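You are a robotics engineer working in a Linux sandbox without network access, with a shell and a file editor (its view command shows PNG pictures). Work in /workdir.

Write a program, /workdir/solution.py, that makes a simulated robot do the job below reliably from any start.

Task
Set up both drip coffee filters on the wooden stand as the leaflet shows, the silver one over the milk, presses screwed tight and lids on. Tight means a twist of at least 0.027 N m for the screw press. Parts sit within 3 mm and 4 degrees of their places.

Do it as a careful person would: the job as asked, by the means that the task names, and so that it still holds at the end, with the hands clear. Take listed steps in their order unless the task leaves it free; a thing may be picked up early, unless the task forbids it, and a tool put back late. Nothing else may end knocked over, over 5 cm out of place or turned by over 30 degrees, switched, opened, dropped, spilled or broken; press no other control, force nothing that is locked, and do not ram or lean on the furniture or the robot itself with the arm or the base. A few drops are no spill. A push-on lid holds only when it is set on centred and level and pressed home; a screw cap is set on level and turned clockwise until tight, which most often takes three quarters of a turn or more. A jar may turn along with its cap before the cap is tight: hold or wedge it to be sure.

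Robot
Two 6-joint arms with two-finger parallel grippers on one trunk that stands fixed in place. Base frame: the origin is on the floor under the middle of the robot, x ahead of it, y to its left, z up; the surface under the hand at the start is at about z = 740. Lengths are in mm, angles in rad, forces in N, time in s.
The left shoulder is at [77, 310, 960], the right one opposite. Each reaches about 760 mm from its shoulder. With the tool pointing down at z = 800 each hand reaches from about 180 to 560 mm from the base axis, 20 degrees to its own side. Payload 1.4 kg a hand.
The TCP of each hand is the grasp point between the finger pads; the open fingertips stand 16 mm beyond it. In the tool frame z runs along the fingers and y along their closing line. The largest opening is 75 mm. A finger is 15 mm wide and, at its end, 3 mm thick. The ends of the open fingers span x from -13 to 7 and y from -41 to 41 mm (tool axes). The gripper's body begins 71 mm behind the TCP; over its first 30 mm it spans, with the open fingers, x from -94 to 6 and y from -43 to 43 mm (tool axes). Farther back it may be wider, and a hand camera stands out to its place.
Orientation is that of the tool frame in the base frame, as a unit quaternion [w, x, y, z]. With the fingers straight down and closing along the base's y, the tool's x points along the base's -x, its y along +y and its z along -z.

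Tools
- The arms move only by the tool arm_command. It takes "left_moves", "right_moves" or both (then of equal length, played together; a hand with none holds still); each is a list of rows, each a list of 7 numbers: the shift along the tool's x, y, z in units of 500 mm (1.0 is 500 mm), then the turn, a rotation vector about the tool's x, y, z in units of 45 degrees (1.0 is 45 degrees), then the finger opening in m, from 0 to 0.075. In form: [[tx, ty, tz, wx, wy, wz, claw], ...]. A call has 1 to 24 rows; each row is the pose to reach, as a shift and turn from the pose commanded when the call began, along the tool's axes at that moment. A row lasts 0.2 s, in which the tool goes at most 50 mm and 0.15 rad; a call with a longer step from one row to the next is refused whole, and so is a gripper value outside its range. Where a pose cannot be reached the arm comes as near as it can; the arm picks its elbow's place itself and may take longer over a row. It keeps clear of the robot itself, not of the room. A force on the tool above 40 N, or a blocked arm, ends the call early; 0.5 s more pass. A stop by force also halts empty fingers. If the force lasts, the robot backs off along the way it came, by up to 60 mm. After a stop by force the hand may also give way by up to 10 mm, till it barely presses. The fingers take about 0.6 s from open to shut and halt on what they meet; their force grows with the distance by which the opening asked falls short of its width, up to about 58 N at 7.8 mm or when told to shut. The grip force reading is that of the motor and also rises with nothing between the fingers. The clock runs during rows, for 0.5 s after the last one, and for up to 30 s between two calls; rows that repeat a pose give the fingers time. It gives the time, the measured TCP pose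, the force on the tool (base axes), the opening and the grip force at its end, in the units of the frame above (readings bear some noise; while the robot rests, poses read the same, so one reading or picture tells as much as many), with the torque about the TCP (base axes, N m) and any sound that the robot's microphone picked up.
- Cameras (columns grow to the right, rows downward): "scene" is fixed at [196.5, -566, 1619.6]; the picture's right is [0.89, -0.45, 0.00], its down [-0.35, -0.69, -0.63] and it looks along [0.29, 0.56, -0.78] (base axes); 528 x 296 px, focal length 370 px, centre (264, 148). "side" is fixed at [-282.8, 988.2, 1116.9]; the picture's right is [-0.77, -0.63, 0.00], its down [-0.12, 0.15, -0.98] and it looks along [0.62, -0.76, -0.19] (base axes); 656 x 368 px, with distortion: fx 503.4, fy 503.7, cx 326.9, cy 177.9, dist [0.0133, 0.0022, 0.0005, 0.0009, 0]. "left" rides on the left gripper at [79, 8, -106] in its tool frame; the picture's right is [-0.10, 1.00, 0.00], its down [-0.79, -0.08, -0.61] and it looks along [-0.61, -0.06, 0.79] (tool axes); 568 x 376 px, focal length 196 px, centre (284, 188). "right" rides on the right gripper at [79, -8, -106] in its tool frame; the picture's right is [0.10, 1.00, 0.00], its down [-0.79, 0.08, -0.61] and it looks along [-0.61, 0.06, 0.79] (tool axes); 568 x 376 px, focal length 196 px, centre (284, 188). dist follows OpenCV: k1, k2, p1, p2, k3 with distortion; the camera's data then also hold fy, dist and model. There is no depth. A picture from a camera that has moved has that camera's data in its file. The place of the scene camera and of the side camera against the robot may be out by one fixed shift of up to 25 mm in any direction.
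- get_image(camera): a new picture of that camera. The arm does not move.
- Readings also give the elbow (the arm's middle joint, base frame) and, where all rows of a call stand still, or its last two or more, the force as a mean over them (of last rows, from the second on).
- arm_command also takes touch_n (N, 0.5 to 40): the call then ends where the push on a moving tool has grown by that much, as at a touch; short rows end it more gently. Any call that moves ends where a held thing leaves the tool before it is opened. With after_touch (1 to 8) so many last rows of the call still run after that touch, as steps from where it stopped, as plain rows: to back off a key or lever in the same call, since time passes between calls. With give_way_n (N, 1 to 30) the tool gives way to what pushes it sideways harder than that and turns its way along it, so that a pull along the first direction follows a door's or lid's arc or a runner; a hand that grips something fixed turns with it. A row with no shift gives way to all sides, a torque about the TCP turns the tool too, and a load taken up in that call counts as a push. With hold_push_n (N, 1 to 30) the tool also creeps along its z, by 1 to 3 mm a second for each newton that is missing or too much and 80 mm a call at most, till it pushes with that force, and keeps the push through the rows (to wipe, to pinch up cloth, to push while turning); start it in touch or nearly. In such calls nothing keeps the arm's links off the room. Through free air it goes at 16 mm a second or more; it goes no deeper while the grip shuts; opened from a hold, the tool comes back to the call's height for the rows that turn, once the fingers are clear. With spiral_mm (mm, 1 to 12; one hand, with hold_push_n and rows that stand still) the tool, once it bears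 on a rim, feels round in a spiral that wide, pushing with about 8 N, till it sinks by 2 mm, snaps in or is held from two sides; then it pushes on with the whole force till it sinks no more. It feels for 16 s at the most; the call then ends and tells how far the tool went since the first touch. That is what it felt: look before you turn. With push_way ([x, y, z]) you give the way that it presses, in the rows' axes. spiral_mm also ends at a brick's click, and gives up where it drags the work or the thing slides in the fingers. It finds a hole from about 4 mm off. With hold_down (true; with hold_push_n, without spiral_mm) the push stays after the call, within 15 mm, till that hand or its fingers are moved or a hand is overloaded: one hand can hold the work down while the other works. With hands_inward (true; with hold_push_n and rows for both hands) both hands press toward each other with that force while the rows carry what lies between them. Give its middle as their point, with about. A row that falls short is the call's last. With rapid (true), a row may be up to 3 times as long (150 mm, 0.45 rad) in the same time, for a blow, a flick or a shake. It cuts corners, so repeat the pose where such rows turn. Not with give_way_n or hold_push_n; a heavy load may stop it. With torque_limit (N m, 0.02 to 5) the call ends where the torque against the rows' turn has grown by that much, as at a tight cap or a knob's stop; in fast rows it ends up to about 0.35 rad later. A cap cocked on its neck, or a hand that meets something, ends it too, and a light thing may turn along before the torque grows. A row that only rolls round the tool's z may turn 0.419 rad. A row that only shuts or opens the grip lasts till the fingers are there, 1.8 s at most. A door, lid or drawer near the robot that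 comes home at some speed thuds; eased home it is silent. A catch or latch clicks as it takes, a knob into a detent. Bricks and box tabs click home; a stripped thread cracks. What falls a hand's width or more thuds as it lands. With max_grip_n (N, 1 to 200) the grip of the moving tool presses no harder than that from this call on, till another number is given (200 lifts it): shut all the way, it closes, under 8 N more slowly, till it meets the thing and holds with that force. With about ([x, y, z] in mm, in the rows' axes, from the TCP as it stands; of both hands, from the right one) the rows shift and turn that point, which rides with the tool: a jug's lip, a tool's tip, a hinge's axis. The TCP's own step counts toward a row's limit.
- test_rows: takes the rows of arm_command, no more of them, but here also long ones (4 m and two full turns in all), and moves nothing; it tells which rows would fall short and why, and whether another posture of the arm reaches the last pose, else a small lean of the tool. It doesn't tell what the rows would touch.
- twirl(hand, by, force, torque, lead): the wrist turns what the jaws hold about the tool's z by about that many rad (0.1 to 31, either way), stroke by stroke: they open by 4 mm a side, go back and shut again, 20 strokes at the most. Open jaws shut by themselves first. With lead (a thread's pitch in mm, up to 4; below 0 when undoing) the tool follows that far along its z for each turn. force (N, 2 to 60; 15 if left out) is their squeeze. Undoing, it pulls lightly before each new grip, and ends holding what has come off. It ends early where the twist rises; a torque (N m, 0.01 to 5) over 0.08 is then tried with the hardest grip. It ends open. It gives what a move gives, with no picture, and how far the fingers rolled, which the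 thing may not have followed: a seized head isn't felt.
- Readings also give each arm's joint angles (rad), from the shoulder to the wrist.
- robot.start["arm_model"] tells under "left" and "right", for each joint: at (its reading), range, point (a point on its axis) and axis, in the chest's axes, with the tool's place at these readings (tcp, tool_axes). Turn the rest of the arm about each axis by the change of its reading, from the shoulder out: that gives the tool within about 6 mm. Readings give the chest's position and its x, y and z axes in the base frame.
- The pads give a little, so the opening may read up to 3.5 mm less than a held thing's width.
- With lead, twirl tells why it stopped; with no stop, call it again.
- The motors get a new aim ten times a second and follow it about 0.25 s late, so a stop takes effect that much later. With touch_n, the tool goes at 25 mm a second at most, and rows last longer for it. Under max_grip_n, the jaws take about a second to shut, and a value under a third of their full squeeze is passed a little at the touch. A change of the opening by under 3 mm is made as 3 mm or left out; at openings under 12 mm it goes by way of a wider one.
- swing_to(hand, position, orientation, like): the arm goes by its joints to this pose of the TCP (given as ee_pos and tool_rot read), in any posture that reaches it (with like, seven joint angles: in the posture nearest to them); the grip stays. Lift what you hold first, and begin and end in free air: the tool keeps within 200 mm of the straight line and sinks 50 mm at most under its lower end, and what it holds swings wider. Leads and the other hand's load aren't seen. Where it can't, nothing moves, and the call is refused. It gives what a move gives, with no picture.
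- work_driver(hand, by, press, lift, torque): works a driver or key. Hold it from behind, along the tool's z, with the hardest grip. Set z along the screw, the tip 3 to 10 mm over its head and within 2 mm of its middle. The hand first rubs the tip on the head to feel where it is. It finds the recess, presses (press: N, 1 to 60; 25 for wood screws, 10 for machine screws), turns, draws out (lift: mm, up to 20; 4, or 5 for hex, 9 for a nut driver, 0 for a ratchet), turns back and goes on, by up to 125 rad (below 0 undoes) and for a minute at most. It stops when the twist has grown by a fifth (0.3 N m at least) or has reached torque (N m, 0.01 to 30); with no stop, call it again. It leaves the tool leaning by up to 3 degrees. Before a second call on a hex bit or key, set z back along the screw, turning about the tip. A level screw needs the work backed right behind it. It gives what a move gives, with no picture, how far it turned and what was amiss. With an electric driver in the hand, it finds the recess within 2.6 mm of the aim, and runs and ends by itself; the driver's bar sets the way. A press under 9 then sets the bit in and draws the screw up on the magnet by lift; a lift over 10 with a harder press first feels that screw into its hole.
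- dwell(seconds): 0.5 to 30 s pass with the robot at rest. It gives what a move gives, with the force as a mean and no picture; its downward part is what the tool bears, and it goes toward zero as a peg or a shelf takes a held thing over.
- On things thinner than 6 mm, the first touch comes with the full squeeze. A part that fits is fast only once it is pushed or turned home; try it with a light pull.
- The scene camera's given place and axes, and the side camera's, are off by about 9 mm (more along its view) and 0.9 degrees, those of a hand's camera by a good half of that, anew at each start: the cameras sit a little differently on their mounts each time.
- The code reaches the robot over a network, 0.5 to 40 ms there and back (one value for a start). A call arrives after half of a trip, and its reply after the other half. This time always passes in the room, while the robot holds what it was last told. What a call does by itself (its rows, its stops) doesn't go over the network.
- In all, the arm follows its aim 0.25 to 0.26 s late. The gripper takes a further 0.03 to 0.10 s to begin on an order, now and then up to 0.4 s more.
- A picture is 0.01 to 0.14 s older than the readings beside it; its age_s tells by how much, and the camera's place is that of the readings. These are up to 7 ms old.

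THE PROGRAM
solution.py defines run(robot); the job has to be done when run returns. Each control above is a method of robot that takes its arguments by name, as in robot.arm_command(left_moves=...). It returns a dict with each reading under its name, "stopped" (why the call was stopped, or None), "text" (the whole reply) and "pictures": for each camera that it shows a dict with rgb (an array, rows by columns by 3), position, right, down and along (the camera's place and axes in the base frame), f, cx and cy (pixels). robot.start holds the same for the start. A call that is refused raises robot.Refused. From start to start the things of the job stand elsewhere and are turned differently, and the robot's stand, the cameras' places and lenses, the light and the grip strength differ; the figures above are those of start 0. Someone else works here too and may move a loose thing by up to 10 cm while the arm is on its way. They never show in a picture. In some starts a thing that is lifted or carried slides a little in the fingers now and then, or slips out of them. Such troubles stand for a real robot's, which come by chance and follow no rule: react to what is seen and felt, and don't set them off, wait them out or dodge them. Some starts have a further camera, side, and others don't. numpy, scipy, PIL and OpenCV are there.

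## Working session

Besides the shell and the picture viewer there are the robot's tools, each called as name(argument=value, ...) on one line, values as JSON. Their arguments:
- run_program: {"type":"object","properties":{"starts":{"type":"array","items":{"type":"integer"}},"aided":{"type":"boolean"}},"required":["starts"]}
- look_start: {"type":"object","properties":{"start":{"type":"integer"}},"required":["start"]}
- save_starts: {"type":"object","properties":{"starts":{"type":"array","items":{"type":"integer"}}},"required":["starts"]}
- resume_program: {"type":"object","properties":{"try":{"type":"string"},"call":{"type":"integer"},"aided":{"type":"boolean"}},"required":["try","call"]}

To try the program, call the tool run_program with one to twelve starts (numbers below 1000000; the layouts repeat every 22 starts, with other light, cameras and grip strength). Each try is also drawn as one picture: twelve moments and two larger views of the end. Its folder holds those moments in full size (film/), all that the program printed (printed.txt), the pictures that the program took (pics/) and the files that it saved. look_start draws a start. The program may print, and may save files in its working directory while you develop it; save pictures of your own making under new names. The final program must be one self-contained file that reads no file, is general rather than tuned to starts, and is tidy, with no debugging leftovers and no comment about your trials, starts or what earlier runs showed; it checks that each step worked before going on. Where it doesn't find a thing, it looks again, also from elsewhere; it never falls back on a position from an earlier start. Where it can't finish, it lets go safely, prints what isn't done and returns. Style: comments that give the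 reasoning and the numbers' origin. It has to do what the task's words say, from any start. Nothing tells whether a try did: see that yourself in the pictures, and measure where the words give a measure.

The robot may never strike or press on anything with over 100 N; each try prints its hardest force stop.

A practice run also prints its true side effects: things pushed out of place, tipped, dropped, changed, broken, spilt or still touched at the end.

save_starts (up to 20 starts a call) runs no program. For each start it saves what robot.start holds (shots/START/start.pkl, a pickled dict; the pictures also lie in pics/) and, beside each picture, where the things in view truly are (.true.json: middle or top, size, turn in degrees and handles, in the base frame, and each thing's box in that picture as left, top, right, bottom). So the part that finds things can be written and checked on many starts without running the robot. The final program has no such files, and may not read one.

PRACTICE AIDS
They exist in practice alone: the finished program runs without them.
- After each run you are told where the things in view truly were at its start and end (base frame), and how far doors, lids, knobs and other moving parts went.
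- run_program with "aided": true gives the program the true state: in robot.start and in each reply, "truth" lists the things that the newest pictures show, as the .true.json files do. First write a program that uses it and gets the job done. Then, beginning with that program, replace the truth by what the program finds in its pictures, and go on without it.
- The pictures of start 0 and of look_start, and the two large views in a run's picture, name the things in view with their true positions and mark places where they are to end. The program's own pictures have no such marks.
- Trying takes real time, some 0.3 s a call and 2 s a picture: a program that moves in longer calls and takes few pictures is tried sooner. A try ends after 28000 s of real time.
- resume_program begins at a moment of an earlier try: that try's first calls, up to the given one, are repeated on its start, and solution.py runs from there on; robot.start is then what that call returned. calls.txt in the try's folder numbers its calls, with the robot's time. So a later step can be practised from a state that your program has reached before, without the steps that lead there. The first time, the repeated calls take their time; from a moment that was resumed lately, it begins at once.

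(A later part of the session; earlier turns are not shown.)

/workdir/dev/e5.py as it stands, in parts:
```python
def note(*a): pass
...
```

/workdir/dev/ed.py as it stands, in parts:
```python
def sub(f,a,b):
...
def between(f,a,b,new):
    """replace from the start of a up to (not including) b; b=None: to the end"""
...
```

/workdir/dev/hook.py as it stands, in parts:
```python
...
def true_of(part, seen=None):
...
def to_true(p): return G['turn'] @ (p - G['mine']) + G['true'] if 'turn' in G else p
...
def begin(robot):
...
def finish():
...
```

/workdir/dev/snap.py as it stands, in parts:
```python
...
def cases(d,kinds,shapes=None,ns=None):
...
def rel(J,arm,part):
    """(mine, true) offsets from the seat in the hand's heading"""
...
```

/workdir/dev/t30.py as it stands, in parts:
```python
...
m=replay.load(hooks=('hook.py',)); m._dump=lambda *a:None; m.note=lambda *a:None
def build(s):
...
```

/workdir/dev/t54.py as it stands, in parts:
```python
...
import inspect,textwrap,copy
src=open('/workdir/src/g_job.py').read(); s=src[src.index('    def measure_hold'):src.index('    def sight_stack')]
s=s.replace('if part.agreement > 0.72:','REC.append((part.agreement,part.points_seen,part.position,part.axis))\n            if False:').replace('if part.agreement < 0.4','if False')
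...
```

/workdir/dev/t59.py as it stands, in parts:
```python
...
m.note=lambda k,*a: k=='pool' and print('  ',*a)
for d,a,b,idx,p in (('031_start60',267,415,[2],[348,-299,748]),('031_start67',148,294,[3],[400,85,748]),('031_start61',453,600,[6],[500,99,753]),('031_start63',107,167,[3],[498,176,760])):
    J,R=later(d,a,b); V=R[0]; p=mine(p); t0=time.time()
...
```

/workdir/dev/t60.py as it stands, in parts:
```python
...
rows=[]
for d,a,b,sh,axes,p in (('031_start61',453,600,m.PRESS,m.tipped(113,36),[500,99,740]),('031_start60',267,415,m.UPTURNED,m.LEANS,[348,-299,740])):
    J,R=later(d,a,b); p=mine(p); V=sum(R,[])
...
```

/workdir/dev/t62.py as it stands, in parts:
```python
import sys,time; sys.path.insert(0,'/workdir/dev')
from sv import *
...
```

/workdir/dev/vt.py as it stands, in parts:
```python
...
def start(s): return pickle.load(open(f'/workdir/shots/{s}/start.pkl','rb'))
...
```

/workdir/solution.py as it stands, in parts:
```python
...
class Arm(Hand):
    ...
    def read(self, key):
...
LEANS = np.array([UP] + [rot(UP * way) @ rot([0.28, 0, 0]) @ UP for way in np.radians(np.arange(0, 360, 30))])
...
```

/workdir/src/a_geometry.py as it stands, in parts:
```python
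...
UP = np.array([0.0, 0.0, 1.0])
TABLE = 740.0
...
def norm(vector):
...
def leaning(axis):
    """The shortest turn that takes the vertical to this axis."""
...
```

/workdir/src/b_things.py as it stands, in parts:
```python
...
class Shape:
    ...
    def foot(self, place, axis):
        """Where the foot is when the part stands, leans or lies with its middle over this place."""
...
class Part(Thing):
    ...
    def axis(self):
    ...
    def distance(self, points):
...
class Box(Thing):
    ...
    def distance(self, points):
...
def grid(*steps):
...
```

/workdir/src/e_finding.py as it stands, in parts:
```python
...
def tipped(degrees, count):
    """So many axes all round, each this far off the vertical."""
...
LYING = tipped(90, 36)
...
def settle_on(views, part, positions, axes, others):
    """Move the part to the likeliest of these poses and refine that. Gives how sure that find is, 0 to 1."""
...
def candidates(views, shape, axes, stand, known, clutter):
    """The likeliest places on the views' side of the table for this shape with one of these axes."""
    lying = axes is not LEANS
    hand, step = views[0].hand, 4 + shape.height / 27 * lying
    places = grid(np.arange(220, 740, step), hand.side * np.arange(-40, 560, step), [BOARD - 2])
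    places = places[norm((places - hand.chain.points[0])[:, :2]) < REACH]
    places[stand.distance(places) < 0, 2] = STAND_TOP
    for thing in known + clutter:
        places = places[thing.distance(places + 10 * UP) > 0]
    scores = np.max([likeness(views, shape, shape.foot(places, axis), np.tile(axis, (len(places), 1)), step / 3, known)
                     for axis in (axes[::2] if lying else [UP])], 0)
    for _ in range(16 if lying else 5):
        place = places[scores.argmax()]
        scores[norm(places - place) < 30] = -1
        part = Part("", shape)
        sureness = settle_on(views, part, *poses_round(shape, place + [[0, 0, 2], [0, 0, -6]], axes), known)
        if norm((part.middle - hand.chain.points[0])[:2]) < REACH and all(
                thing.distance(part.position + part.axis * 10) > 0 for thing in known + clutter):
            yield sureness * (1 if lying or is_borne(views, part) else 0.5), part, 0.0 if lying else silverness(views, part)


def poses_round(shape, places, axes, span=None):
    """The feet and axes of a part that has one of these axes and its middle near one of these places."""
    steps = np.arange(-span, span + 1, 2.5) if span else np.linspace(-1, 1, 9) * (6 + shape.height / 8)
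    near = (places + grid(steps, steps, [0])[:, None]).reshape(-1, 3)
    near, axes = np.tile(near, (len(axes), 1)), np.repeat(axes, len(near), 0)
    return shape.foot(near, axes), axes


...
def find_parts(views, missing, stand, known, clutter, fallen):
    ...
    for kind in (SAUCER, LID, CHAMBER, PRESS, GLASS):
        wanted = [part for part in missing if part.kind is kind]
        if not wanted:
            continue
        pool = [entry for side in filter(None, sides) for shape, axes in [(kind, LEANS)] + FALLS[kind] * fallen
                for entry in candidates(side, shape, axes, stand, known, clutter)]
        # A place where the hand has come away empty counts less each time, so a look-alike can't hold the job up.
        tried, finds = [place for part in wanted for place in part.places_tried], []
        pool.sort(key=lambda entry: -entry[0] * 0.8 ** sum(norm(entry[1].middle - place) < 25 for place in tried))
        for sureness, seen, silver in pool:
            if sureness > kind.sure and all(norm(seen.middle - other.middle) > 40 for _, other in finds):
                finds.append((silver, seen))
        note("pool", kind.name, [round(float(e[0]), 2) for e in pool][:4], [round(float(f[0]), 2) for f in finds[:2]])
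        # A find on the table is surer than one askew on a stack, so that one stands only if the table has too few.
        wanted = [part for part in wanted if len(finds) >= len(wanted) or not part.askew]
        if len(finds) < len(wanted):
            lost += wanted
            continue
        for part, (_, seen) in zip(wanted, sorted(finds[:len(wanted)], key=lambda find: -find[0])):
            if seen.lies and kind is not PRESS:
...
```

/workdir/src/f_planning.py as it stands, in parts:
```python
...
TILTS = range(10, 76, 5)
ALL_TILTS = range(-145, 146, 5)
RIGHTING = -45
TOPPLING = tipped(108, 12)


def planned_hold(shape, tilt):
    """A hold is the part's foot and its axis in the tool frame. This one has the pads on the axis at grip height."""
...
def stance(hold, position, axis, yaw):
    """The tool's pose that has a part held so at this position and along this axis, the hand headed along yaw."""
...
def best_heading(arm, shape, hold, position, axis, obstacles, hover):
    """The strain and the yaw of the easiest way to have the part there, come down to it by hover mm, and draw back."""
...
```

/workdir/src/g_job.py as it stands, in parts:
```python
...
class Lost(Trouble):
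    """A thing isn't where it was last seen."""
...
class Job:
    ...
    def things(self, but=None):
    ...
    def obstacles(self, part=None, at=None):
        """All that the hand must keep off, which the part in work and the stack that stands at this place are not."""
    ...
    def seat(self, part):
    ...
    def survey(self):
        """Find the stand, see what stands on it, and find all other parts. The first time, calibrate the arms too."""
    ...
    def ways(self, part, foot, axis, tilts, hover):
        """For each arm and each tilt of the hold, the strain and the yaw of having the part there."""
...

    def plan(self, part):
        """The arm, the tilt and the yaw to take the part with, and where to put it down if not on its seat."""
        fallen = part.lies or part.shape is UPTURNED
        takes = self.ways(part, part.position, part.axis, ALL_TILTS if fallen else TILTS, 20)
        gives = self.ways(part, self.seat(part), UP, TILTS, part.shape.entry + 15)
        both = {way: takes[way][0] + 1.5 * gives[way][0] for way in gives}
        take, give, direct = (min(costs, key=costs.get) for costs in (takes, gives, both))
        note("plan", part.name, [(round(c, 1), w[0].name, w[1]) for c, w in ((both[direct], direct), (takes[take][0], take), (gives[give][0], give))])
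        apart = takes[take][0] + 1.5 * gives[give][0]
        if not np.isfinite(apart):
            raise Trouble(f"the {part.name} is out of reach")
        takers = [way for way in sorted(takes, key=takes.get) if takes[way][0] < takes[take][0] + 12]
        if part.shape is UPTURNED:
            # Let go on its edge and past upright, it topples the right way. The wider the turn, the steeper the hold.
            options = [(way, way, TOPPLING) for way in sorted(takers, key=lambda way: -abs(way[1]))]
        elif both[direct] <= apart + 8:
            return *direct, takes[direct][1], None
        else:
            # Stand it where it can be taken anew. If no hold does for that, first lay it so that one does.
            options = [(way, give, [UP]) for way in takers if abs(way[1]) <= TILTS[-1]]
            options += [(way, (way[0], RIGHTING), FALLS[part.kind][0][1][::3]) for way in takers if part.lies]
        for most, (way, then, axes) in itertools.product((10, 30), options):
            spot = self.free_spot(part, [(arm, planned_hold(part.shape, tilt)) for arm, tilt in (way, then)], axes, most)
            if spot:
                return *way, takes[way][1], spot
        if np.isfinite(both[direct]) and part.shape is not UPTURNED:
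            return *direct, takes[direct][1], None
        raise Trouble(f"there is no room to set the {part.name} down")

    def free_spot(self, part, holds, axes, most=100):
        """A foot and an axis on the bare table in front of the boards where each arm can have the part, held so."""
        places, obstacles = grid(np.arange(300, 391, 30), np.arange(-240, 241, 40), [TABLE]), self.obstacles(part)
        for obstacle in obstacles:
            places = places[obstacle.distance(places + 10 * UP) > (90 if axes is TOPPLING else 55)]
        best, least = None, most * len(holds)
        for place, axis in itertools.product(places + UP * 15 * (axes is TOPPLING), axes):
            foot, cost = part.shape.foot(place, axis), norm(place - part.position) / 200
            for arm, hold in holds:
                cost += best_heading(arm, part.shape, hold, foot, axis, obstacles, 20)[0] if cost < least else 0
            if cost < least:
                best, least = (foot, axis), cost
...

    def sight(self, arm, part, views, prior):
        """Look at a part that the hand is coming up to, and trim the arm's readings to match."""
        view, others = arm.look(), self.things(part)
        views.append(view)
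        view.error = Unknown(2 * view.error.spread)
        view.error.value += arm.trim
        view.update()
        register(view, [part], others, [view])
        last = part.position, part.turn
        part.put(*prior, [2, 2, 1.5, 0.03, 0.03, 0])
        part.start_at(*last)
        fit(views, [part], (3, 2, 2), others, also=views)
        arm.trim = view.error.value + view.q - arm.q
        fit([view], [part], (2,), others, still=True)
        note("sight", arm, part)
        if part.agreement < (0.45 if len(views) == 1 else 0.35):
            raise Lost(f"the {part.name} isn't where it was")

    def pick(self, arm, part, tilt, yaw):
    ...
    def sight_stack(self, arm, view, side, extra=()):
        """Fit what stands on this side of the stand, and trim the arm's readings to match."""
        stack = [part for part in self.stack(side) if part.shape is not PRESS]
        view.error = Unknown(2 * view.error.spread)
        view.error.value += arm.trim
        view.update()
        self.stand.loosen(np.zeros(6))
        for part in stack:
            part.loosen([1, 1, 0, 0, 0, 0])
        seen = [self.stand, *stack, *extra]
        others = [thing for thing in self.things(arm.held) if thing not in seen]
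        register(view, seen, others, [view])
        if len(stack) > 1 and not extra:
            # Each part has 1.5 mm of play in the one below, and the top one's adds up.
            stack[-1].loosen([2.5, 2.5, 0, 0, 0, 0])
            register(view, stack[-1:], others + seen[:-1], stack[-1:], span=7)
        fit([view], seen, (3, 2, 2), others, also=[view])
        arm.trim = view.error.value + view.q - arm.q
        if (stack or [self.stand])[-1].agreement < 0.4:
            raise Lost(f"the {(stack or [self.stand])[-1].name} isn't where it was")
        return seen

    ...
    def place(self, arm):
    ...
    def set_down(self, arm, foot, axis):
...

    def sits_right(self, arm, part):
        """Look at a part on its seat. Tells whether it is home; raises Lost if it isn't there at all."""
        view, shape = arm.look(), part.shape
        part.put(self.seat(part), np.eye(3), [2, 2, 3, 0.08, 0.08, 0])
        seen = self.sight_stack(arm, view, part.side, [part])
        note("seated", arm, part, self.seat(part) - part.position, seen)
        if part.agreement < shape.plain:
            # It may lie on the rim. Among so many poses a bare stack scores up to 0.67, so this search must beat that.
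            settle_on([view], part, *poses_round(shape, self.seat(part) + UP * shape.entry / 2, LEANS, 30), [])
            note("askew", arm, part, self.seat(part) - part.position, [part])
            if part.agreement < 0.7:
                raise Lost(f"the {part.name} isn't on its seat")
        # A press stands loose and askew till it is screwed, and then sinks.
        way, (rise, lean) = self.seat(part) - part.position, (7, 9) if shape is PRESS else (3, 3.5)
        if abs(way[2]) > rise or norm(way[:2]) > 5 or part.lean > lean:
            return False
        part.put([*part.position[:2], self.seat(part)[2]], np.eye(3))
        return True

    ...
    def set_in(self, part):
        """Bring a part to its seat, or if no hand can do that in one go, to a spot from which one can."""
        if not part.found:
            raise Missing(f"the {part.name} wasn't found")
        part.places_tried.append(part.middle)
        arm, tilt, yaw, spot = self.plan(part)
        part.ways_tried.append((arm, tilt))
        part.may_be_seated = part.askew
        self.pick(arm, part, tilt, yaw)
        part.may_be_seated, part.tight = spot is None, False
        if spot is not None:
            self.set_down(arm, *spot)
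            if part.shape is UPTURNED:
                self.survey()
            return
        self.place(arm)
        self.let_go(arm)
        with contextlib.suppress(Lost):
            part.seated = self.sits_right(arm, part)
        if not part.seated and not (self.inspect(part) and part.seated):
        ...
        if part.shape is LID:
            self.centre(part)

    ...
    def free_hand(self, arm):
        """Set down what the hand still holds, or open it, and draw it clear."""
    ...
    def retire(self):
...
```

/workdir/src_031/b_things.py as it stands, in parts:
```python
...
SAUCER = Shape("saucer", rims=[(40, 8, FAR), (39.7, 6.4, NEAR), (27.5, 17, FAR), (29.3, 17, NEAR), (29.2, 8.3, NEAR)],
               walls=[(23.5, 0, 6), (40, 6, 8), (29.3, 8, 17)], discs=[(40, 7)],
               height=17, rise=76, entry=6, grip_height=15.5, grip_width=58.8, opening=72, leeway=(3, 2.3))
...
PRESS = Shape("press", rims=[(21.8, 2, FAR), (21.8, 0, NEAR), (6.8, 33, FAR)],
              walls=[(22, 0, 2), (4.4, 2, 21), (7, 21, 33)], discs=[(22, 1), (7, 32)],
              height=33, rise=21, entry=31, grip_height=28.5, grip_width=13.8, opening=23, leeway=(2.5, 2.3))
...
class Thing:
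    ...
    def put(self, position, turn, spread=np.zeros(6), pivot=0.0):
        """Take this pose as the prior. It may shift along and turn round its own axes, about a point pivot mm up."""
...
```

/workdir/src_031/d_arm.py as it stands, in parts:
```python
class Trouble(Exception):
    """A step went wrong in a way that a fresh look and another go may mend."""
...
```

```bash
cd /workdir; cat > /tmp/e3.py <<'E'
import sys; sys.path.insert(0,'/workdir/dev')
from ed import *
sub('e_finding.py','''        part = Part("", shape)
        sureness = settle_on(views, part, *poses_round(shape, place + [[0, 0, 2], [0, 0, -6]], axes), known)
''','''        # It may rest on a board or 8 mm lower on the table, where it has nothing to lean on.
        starts = poses_round(shape, place + 2 * UP, axes), poses_round(shape, place - 6 * UP, axes if lying else [UP])
        sureness, part = max(((settle_on(views, part, *poses, known), part) for poses in starts for part in [Part("", shape)]),
                             key=lambda find: find[0])
''')
sub('e_finding.py','''def poses_round(shape, places, axes, span=None):
    """The feet and axes of a part that has one of these axes and its middle near one of these places."""''','''def poses_round(shape, place, axes, span=None):
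    """The feet and axes of a part that has one of these axes and its middle near this place."""''')
sub('e_finding.py','near = (places + grid(steps, steps, [0])[:, None]).reshape(-1, 3)','near = place + grid(steps, steps, [0])')
sub('e_finding.py','''        pool.sort(key=lambda entry: -entry[0] * 0.8 ** sum(norm(entry[1].middle - place) < 25 for place in tried))
''','''        pool.sort(key=lambda entry: -entry[0] * 0.8 ** sum(norm(entry[1].middle - place) < 25 for place in tried))
        # An upright saucer passes for an upturned one, but not the other way round.
        pool.sort(key=lambda entry: entry[1].shape is UPTURNED)
''')
E
python3 /tmp/e3.py; cat > dev/t63.py <<'E'
"""dry planning for fallen presses and upturned saucers at random places"""
import sys,time; sys.path.insert(0,'/workdir/dev')
from t30 import *
rng=np.random.default_rng(int(sys.argv[1]))
for it in range(int(sys.argv[2])):
    s=rng.integers(22); J=build(s); k=[2,3,6,7][it%4]; p=J.parts[k]
    for q in J.parts[:k//2*2]: q.put(J.seat(q),np.eye(3)); q.seated=True
    while True:
        pl=np.array([rng.uniform(340,620),rng.uniform(-380,380),740.])
        if min(o.distance(pl+10*m.UP) for o in J.obstacles(p))>45: break
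    if k<4: p.shape=m.UPTURNED; p.put(pl,np.eye(3))
    else: ax=m.tipped(113,36)[rng.integers(36)]; p.put(p.shape.foot(pl,ax),m.leaning(ax))
    o=[s,p.shape.name,pl[:2].round(),p.axis.round(1)]; t0=time.time()
    try:
        for _ in range(4):
            a,t,y,spot=J.plan(p); o+=[a.name[0]+str(t)]
            if spot is None: break
            c,yw=m.best_heading(a,p.shape,m.planned_hold(p.shape,t),*spot,J.obstacles(p),20); tool=m.stance(m.planned_hold(p.shape,t),*spot,yw)[1]
            o+=['>',spot[0].round(),spot[1].round(1),'c%.0f'%c,tool[:,2].round(1)]
            if k<4: break
            p.put(spot[0],m.leaning(spot[1]))
    except m.Trouble as e: o.append(str(e))
    print(*o,'%ds'%(time.time()-t0),flush=True)
E
(OMP_NUM_THREADS=1 timeout 550 python3 dev/t63.py 1 16 & OMP_NUM_THREADS=1 python3 dev/t62.py 028_start54 028_start58 031_start60 > /tmp/o.txt; wait); cat /tmp/o.txt
```

```text
10 saucer [ 606. -143.] [0. 0. 1.] r50 > [ 328. -232.  796.] [ 0.2 -0.9 -0.3] c27 [-0.2  0.8 -0.5] 8s
11 saucer [459. 249.] [0. 0. 1.] l50 > [328. 232. 796.] [ 0.2  0.9 -0.3] c27 [-0.2 -0.8 -0.5] 22s
5 press [432. 219.] [-0.8  0.5 -0.4] there is no room to set the silver filter's press down 87s
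2 press [ 467. -278.] [-0.2  0.9 -0.4] r75 236s
8 saucer [ 397. -181.] [0. 0. 1.] l50 > [328. 232. 796.] [ 0.2  0.9 -0.3] c27 [-0.2 -0.8 -0.5] 25s
8 saucer [476. 365.] [0. 0. 1.] l50 > [328. 232. 796.] [ 0.2  0.9 -0.3] c27 [-0.2 -0.8 -0.5] 14s
16 press [543.  31.] [ 0.9 -0.2 -0.4] there is no room to set the silver filter's press down 42s
028_start54 1 False [('0.61', array([515., 382., 746.]), 17), ('0.28', array([463., 284., 739.]), 2)]
028_start54 1 True [('0.43', array([511., 381., 745.]), 16), ('0.25', array([734., 255., 748.]), 14)]
028_start54 -1 False [('0.61', array([ 446., -304.,  749.]), 1), ('0.29', array([ 468., -398.,  740.]), 2)]
028_start54 -1 True [('0.48', array([ 446., -305.,  747.]), 1), ('0.20', array([ 462., -398.,  738.]), 2)]
028_start58 1 False [('0.73', array([525., 319., 749.]), 0), ('0.34', array([557., 435., 740.]), 1)]
028_start58 1 True [('0.54', array([524., 319., 745.]), 6), ('0.26', array([551., 435., 739.]), 2)]
028_start58 -1 False [('0.45', array([ 439., -220.,  747.]), 16), ('0.25', array([ 467., -364.,  741.]), 3)]
028_start58 -1 True [('0.34', array([ 439., -221.,  747.]), 16), ('0.17', array([ 464., -359.,  739.]), 3)]
031_start60 1 False [('0.50', array([456., 168., 750.]), 4), ('0.26', array([493., 346., 741.]), 0)]
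031_start60 1 True [('0.54', array([455., 168., 747.]), 4), ('0.23', array([488., 344., 739.]), 1)]
031_start60 -1 False [('0.52', array([ 441., -329.,  747.]), 17), ('0.26', array([ 454., -435.,  739.]), 2)]
031_start60 -1 True [('0.29', array([ 440., -332.,  746.]), 21), ('0.19', array([ 669., -318.,  747.]), 21)]
```

```bash
cd /workdir; cat > /tmp/e4.py <<'E'
import sys; sys.path.insert(0,'/workdir/dev')
from ed import *
between('g_job.py','    def plan(self','    def sight(','''    def plan(self, part):
        """The arm, the tilt and the yaw to take the part with, and where to put it down if not on its seat."""
        takes = self.ways(part, part.position, part.axis, ALL_TILTS if part.lies else TILTS, 20)
        gives = self.ways(part, self.seat(part), UP, TILTS, part.shape.entry + 15)
        both = {way: takes[way][0] + 1.5 * gives[way][0] for way in gives}
        take, give, direct = (min(costs, key=costs.get) for costs in (takes, gives, both))
        note("plan", part.name, [(round(c, 1), w[0].name, w[1]) for c, w in ((both[direct], direct), (takes[take][0], take), (gives[give][0], give))])
        if both[direct] > takes[take][0] + 1.5 * gives[give][0] + 8:
            # Stand it where it can be taken anew. If no hold does for that, first lay it so that one does.
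            takers = [way for way in sorted(takes, key=takes.get) if takes[way][0] < takes[take][0] + 12]
            options = [(way, give, [UP]) for way in takers if abs(way[1]) <= TILTS[-1]]
            options += [(way, (way[0], RIGHTING), LYING[::3]) for way in takers if part.lies]
            for most, (way, then, axes) in itertools.product((20, 50), options):
                spot = self.free_spot(part, [(arm, planned_hold(part.shape, tilt)) for arm, tilt in (way, then)], axes, most)
                if spot:
                    return *way, takes[way][1], spot
        if not np.isfinite(both[direct]):
            raise Trouble(f"no hand can bring the {part.name} to its seat")
        return *direct, takes[direct][1], None

    def plan_toppling(self, part):
        """The same for a part that is let go on its edge, so as to topple the right way up."""
        tilts, axes = TOPPLING[part.kind]
        takes = self.ways(part, part.position, part.axis, tilts, 20)
        for most, (arm, tilt) in itertools.product((20, 50), sorted(takes, key=takes.get)):
            cost, yaw = takes[arm, tilt]
            spot = cost < most and self.free_spot(part, [(arm, planned_hold(part.shape, tilt))], axes, most, 20)
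            if spot:
                return arm, tilt, yaw, spot
        raise Trouble(f"no hand can turn the {part.name} the right way up")

    def free_spot(self, part, holds, axes, most=100, drop=0):
        """A foot and an axis drop mm over the bare table before the boards, where each arm can have the part, held so."""
        places, obstacles = grid(np.arange(300, 391, 30), np.arange(-240, 241, 40), [TABLE]), self.obstacles(part)
        for obstacle in obstacles:
            places = places[obstacle.distance(places + 10 * UP) > 55 + 2 * drop]
        best = None
        for place, axis in itertools.product(places + UP * drop, axes):
            foot, cost = part.shape.foot(place, axis), norm(place - part.position) / 200
            for arm, hold in holds:
                cost += best_heading(arm, part.shape, hold, foot, axis, obstacles, 20)[0] if cost < most else 0
            if cost < most:
                best, most = (foot, axis), cost
        note("spot", round(most, 1), best)
        return best

''')
sub('f_planning.py','TOPPLING = tipped(108, 12)\n','TOPPLING = {SAUCER: ((-50, -45, 45, 50), tipped(108, 12)), PRESS: ((-90, -80, -70, 70, 80, 90), tipped(40, 12))}\n')
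sub('g_job.py','''        arm, tilt, yaw, spot = self.plan(part)
''','''        topples = part.shape is UPTURNED or part.shape is PRESS and part.lies
        arm, tilt, yaw, spot = (self.plan_toppling if topples else self.plan)(part)
''')
sub('g_job.py','''            if part.shape is UPTURNED:
                self.survey()''','''            if topples:
                self.survey()''')
E
python3 /tmp/e4.py; sed -i 's/spot=J.plan(p)/spot=J.plan_toppling(p)/; s/if k<4: break/break/' dev/t63.py; (OMP_NUM_THREADS=1 timeout 400 python3 dev/t63.py 1 16 & OMP_NUM_THREADS=1 timeout 400 python3 dev/t63.py 2 16 > /tmp/o.txt; wait); cat /tmp/o.txt
```

```text
10 saucer [ 606. -143.] [0. 0. 1.] r50 > [ 328. -232.  801.] [ 0.2 -0.9 -0.3] c16 [-0.2  0.8 -0.5] 2s
11 saucer [459. 249.] [0. 0. 1.] l50 > [328. 232. 801.] [ 0.2  0.9 -0.3] c16 [-0.2 -0.8 -0.5] 2s
5 press [432. 219.] [-0.8  0.5 -0.4] l-90 > [303. 230. 760.] [-0.2  0.6  0.8] c7 [-0.2  0.7 -0.6] 1s
2 press [ 467. -278.] [-0.2  0.9 -0.4] r-90 > [ 303. -230.  760.] [-0.2 -0.6  0.8] c7 [-0.2 -0.7 -0.6] 2s
8 saucer [ 397. -181.] [0. 0. 1.] l50 > [298. 232. 801.] [ 0.2  0.9 -0.3] c17 [-0.2 -0.8 -0.5] 2s
8 saucer [476. 365.] [0. 0. 1.] l50 > [298. 232. 801.] [ 0.2  0.9 -0.3] c17 [-0.2 -0.8 -0.5] 1s
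16 press [543.  31.] [ 0.9 -0.2 -0.4] no hand can turn the silver filter's press the right way up 0s
20 press [385. 357.] [-0.1  0.9 -0.4] l90 > [380. 237. 760.] [0.6 0.2 0.8] c3 [ 0.7  0.3 -0.6] 2s
9 saucer [ 597. -350.] [0. 0. 1.] r50 > [ 328. -232.  801.] [ 0.2 -0.9 -0.3] c16 [-0.2  0.8 -0.5] 1s
11 saucer [357. 107.] [0. 0. 1.] r50 > [ 328. -232.  801.] [ 0.2 -0.9 -0.3] c16 [-0.2  0.8 -0.5] 4s
16 press [575.   7.] [ 0.5 -0.8 -0.4] no hand can turn the silver filter's press the right way up 0s
14 press [ 551. -268.] [-0.9 -0.1 -0.4] r-90 > [ 303. -230.  760.] [-0.2 -0.6  0.8] c7 [-0.2 -0.7 -0.6] 2s
11 saucer [ 394. -318.] [0. 0. 1.] r50 > [ 328. -232.  801.] [ 0.2 -0.9 -0.3] c16 [-0.2  0.8 -0.5] 1s
18 saucer [ 417. -375.] [0. 0. 1.] r50 > [ 298. -232.  801.] [ 0.2 -0.9 -0.3] c17 [-0.2  0.8 -0.5] 1s
18 press [542. 255.] [-0.5 -0.8 -0.4] l-90 > [297. 190. 760.] [0.2 0.6 0.8] c7 [ 0.2  0.7 -0.6] 1s
21 press [400. 106.] [-0.2  0.9 -0.4] l-90 > [387. 150. 760.] [0.2 0.6 0.8] c7 [ 0.2  0.7 -0.6] 1s
18 saucer [424. 239.] [0. 0. 1.] l50 > [328. 232. 801.] [ 0.2  0.9 -0.3] c16 [-0.2 -0.8 -0.5] 2s
5 saucer [366.  76.] [0. 0. 1.] r50 > [ 328. -232.  801.] [ 0.2 -0.9 -0.3] c16 [-0.2  0.8 -0.5] 3s
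17 press [ 393. -338.] [-0.1 -0.9 -0.4] r-90 > [ 303. -230.  760.] [-0.2 -0.6  0.8] c7 [-0.2 -0.7 -0.6] 1s
12 press [ 392. -117.] [-0.1  0.9 -0.4] l-80 > [310. 163. 760.] [-0.6 -0.2  0.8] c3 [-0.6 -0.3 -0.8] 2s
12 saucer [590. 209.] [0. 0. 1.] l50 > [328. 232. 801.] [ 0.2  0.9 -0.3] c16 [-0.2 -0.8 -0.5] 2s
11 saucer [429. 322.] [0. 0. 1.] l50 > [328. 232. 801.] [ 0.2  0.9 -0.3] c16 [-0.2 -0.8 -0.5] 2s
4 press [ 534. -299.] [-0.9  0.2 -0.4] r-90 > [ 303. -230.  760.] [-0.2 -0.6  0.8] c7 [-0.2 -0.7 -0.6] 2s
10 press [485.  71.] [ 0.8  0.5 -0.4] l90 > [323.  47. 760.] [ 0.5 -0.5  0.8] c2 [ 0.6 -0.5 -0.6] 1s
10 saucer [435.  17.] [0. 0. 1.] l50 > [328. 232. 801.] [ 0.2  0.9 -0.3] c16 [-0.2 -0.8 -0.5] 3s
18 saucer [ 401. -303.] [0. 0. 1.] r50 > [ 298. -232.  801.] [ 0.2 -0.9 -0.3] c17 [-0.2  0.8 -0.5] 1s
11 press [591. 255.] [ 0.9  0.2 -0.4] no hand can turn the silver filter's press the right way up 0s
9 press [ 395. -249.] [-0.7  0.7 -0.4] r-90 > [ 303. -230.  760.] [-0.2 -0.6  0.8] c7 [-0.2 -0.7 -0.6] 1s
10 saucer [ 509. -294.] [0. 0. 1.] r50 > [ 328. -232.  801.] [ 0.2 -0.9 -0.3] c16 [-0.2  0.8 -0.5] 2s
3 saucer [346. 253.] [0. 0. 1.] r50 > [ 298. -232.  801.] [ 0.2 -0.9 -0.3] c17 [-0.2  0.8 -0.5] 2s
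8 press [602. 190.] [ 0.8  0.5 -0.4] no hand can turn the silver filter's press the right way up 0s
1 press [ 610. -208.] [-0.8 -0.4 -0.4] r-80 > [ 307. -233.  760.] [-0.5 -0.5  0.8] c2 [-0.3 -0.6 -0.8] 1s
```

```bash
cd /workdir; cat > dev/t64.py <<'E'
"""sits_right on recorded looks: parts that are home, askew or absent"""
import sys,re,collections; sys.path.insert(0,'/workdir/dev')
from snap import *
R=collections.Counter(); ex=[]
def test(J,arm,part,what,t):
    trim=arm.trim.copy(); keep=[(p,p.position,p.turn) for p in J.things()]
    try: r='home' if J.sits_right(arm,part) else 'askew'
    except m.Lost: r='lost'
    R[part.shape.name,what,r]+=1
    if what=='away' and r!='lost' or what=='askew' and r!='lost': ex.append((d[1:3],d[-2:],n,part.shape.name,what,r,round(part.agreement,2),t,(part.position-J.seat(part)).round(),round(part.lean)))
    arm.trim=trim
    for p,a,b in keep: p.put(a,b)
for d in sys.argv[1:]:
    if d in('031_start67','026_start38'): continue
    for name,n,J,arm,part in cases(d,('sits_right',)):
        if d=='031_start64' and n>600 or d=='031_start60' and n>600 or d=='031_start61' and n>800: break
        part.put(J.seat(part),np.eye(3)); tr=rel(J,arm,part)[1]; t=m.true_of(part)
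        home=tr is not None and m.norm(tr[:2])<4 and abs(tr[2])<(7 if part.shape is m.PRESS else 2.5) and t['tilt']<(9 if part.shape is m.PRESS else 3)
        away=tr is None or m.norm(tr[:2])>45
        if tr is None and t is not None: continue
        part.seated=False; test(J,arm,part,'home' if home else 'away' if away else 'askew',t and (tr.round(),t['tilt']))
        i=J.parts.index(part)+2
        if home and i<10 and not J.parts[i].may_be_seated:
            part.seated=True; test(J,arm,J.parts[i],'away',None)
print(sorted(R.items()))
for e in ex[:14]: print(*e)
E
A=$(ls runs | grep -E '^02[678]|^031' ); (OMP_NUM_THREADS=1 python3 dev/t64.py $(echo $A | cut -d' ' -f1-24) > /tmp/o1.txt 2>&1 & OMP_NUM_THREADS=1 python3 dev/t64.py $(echo $A | cut -d' ' -f25-) > /tmp/o2.txt 2>&1; wait); cat /tmp/o1.txt /tmp/o2.txt | tr -d "'"
```

```text
[((chamber, away, lost), 65), ((chamber, home, home), 71), ((glass, away, lost), 48), ((glass, home, home), 70), ((lid, away, lost), 46), ((lid, home, askew), 2), ((lid, home, home), 75), ((lid, home, lost), 5), ((press, away, lost), 55), ((press, home, home), 43), ((saucer, away, lost), 70), ((saucer, home, home), 49)]
[((chamber, away, askew), 1), ((chamber, away, lost), 50), ((chamber, home, askew), 1), ((chamber, home, home), 39), ((glass, away, lost), 9), ((glass, home, home), 75), ((lid, away, lost), 69), ((lid, home, home), 60), ((lid, home, lost), 4), ((press, away, lost), 36), ((press, home, home), 21), ((saucer, askew, askew), 6), ((saucer, away, lost), 91), ((saucer, home, home), 49)]
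28 57 141 chamber away askew 0.73 None [20. 26.  3.] 17
31 64 400 saucer askew askew 0.75 (array([ 15., -20.,   5.]), 0) [  3. -26.   6.] 1
31 64 402 saucer askew askew 0.81 (array([ 23., -10.,   5.]), 0) [  2. -27.   6.] 1
31 64 404 saucer askew askew 0.79 (array([  3., -25.,   5.]), 0) [  2. -25.   6.] 0
31 64 543 saucer askew askew 0.8 (array([ 15., -20.,   5.]), 0) [  2. -25.   7.] 0
31 64 545 saucer askew askew 0.83 (array([ 23., -10.,   5.]), 0) [  2. -26.   6.] 0
31 64 547 saucer askew askew 0.8 (array([  3., -25.,   5.]), 0) [  2. -25.   6.] 0
```

```bash
cd /workdir; cat > dev/t65.py <<'E'
import sys,re,collections; sys.path.insert(0,'/workdir/dev')
from snap import *
for d in sys.argv[1:]:
    if d in('031_start67','026_start38'): continue
    for name,n,J,arm,part in cases(d,('sits_right',),['lid']):
        part.put(J.seat(part),np.eye(3)); tr=rel(J,arm,part)[1]; t=m.true_of(part)
        if not(tr is not None and m.norm(tr[:2])<4 and abs(tr[2])<2.5 and t['tilt']<3): continue
        part.seated=False
        try: r='home' if J.sits_right(arm,part) else 'askew'
        except m.Lost as e: r=str(e)[-28:]
        if r!='home': print(d,n,r,'a%.2f ch%.2f'%(part.agreement,part.below.agreement),(part.position-J.seat(part)).round(1),round(part.lean))
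E
A=$(ls runs | grep -E '^02[678]|^031' ); (OMP_NUM_THREADS=1 python3 dev/t65.py $(echo $A | cut -d' ' -f1-24) > /tmp/o1.txt 2>&1 & OMP_NUM_THREADS=1 python3 dev/t65.py $(echo $A | cut -d' ' -f25-) > /tmp/o2.txt 2>&1; wait); cat /tmp/o1.txt /tmp/o2.txt
```

```text
026_start40 669 s chamber isn't where it was a0.91 ch0.39 [ 1.   1.5 -0.2] 0
027_start44 1051 s chamber isn't where it was a0.92 ch0.33 [ 0.1 -0.5 -0.1] 0
027_start44 1077 askew a0.90 ch0.71 [0.6 0.  3.1] 1
027_start45 788 s chamber isn't where it was a0.90 ch0.32 [0.6 0.9 0.1] 1
027_start45 790 s chamber isn't where it was a0.89 ch0.39 [0.6 0.9 0. ] 1
027_start49 658 askew a0.73 ch0.74 [ 1.3 -0.9  3.1] 1
028_start52 758 s chamber isn't where it was a0.84 ch0.35 [-0.1 -0.1  0.2] 0
028_start54 719 lter's lid isn't on its seat a0.45 ch0.76 [32.3 -0.5  4.2] 18
028_start58 672 s chamber isn't where it was a0.93 ch0.39 [-0.7  0.6  0. ] 0
031_start63 1443 s chamber isn't where it was a0.47 ch0.33 [1.2 1.5 0.1] 2
031_start63 1445 s chamber isn't where it was a0.66 ch0.37 [3.7 1.4 0.1] 2
```

```bash
cd /workdir; cat > /tmp/e5.py <<'E'
import sys; sys.path.insert(0,'/workdir/dev')
from ed import *
between('g_job.py','        if part.agreement < shape.plain:','        # A press stands loose','''        least = shape.plain
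        for span in (10, 30):
            if part.agreement < least:
                # It may lie on the rim. Among so many poses a bare stack scores up to 0.67, so a find has to beat that.
                settle_on([view], part, *poses_round(shape, self.seat(part) + UP * shape.entry / 2, LEANS, span), [])
                least = 0.7
                note("askew", arm, part, self.seat(part) - part.position, [part])
        if part.agreement < least:
            raise Lost(f"the {part.name} isn't on its seat")
''')
sub('g_job.py','(7, 9) if shape is PRESS else (3, 3.5)','(7, 9) if shape is PRESS else (3.6, 3.5)')
sub('g_job.py','''        if (stack or [self.stand])[-1].agreement < 0.4:
            raise Lost(f"the {(stack or [self.stand])[-1].name} isn't where it was")
''','''        top = (stack or [self.stand])[-1]
        if max(thing.agreement for thing in (top, *extra)) < 0.4:
            raise Lost(f"the {top.name} isn't where it was")
''')
E
python3 /tmp/e5.py
cat > dev/e7.py <<'E'
# practice only: turn a saucer over or lay a press down somewhere, then let the program find it and right it
def upset(J, part, rng):
    shape = part.shape; saucer = part.kind is SAUCER
    takes = J.ways(part, part.position, part.axis, (50, 45) if saucer else (45, 40, 35), 20)
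    arm, tilt = min(takes, key=takes.get); axes = tipped(108 if saucer else 100, 24); drop = 20 if saucer else 14
    for k in range(3000):
        pl = np.array([rng.uniform(300, 560), rng.uniform(-350, 350), TABLE]); ax = axes[rng.integers(24)]
        if min(o.distance(pl + 10 * UP + ax * [30, 30, 0]) for o in J.obstacles(part)) < 65: continue
        f = shape.foot(pl + drop * UP, ax)
        if best_heading(arm, shape, planned_hold(shape, tilt), f, ax, J.obstacles(part), 20)[0] < 22 + k / 100: break
    else: raise Trouble('no lay')
    note('LAY', part.name, arm.name, tilt, pl, ax)
    J.pick(arm, part, tilt, takes[arm, tilt][1]); J.set_down(arm, f, ax); return pl.round()
def state(part):
    t = true_of(part, G['r'].all)
    return '%s%s lean %d true %s' % ('' if part.found else 'MISSED ', 'UP' if part.shape is UPTURNED else '', part.lean, t and (t['tilt'], np.round(to_true(part.middle) - t['centre'])))
def run(robot):
    robot = begin(robot); rng = np.random.default_rng(int(abs(robot.start['left_ee_pos'][0] * 1000 + robot.start['right_ee_pos'][1] * 10)))
    J = Job(robot); J.survey(); k0 = int(rng.integers(2))
    for k in (2 + k0, 6 + k0, 7 - k0):
        part = J.parts[k]; o = [part.name[:3] + part.shape.name[0]]
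        try:
            o.append(upset(J, part, rng)); J.survey(); o.append(state(part))
            if k > 5: part = max(J.parts[6:8], key=lambda p: p.lean); o.append(state(part))
            if part.found and (part.shape is UPTURNED or part.lies):
                J.set_in(part); o += ['->', state(part)]
        except J.mishaps as e:
            o.append('TROUBLE ' + str(e)[:70]); note('SETBACK', traceback.format_exc())
            try:
                for arm in J.arms: J.free_hand(arm)
                J.survey()
            except J.mishaps as e: o.append('TWICE ' + str(e)[:60]); print(*o); break
        note('RESULT', *o); print(*o)
    J.retire(); finish()
E
dev/build.sh dev/hook.py dev/e7.py; python3 -c "import ast;ast.parse(open('solution.py').read())"
```

```text
1880 solution.py
```

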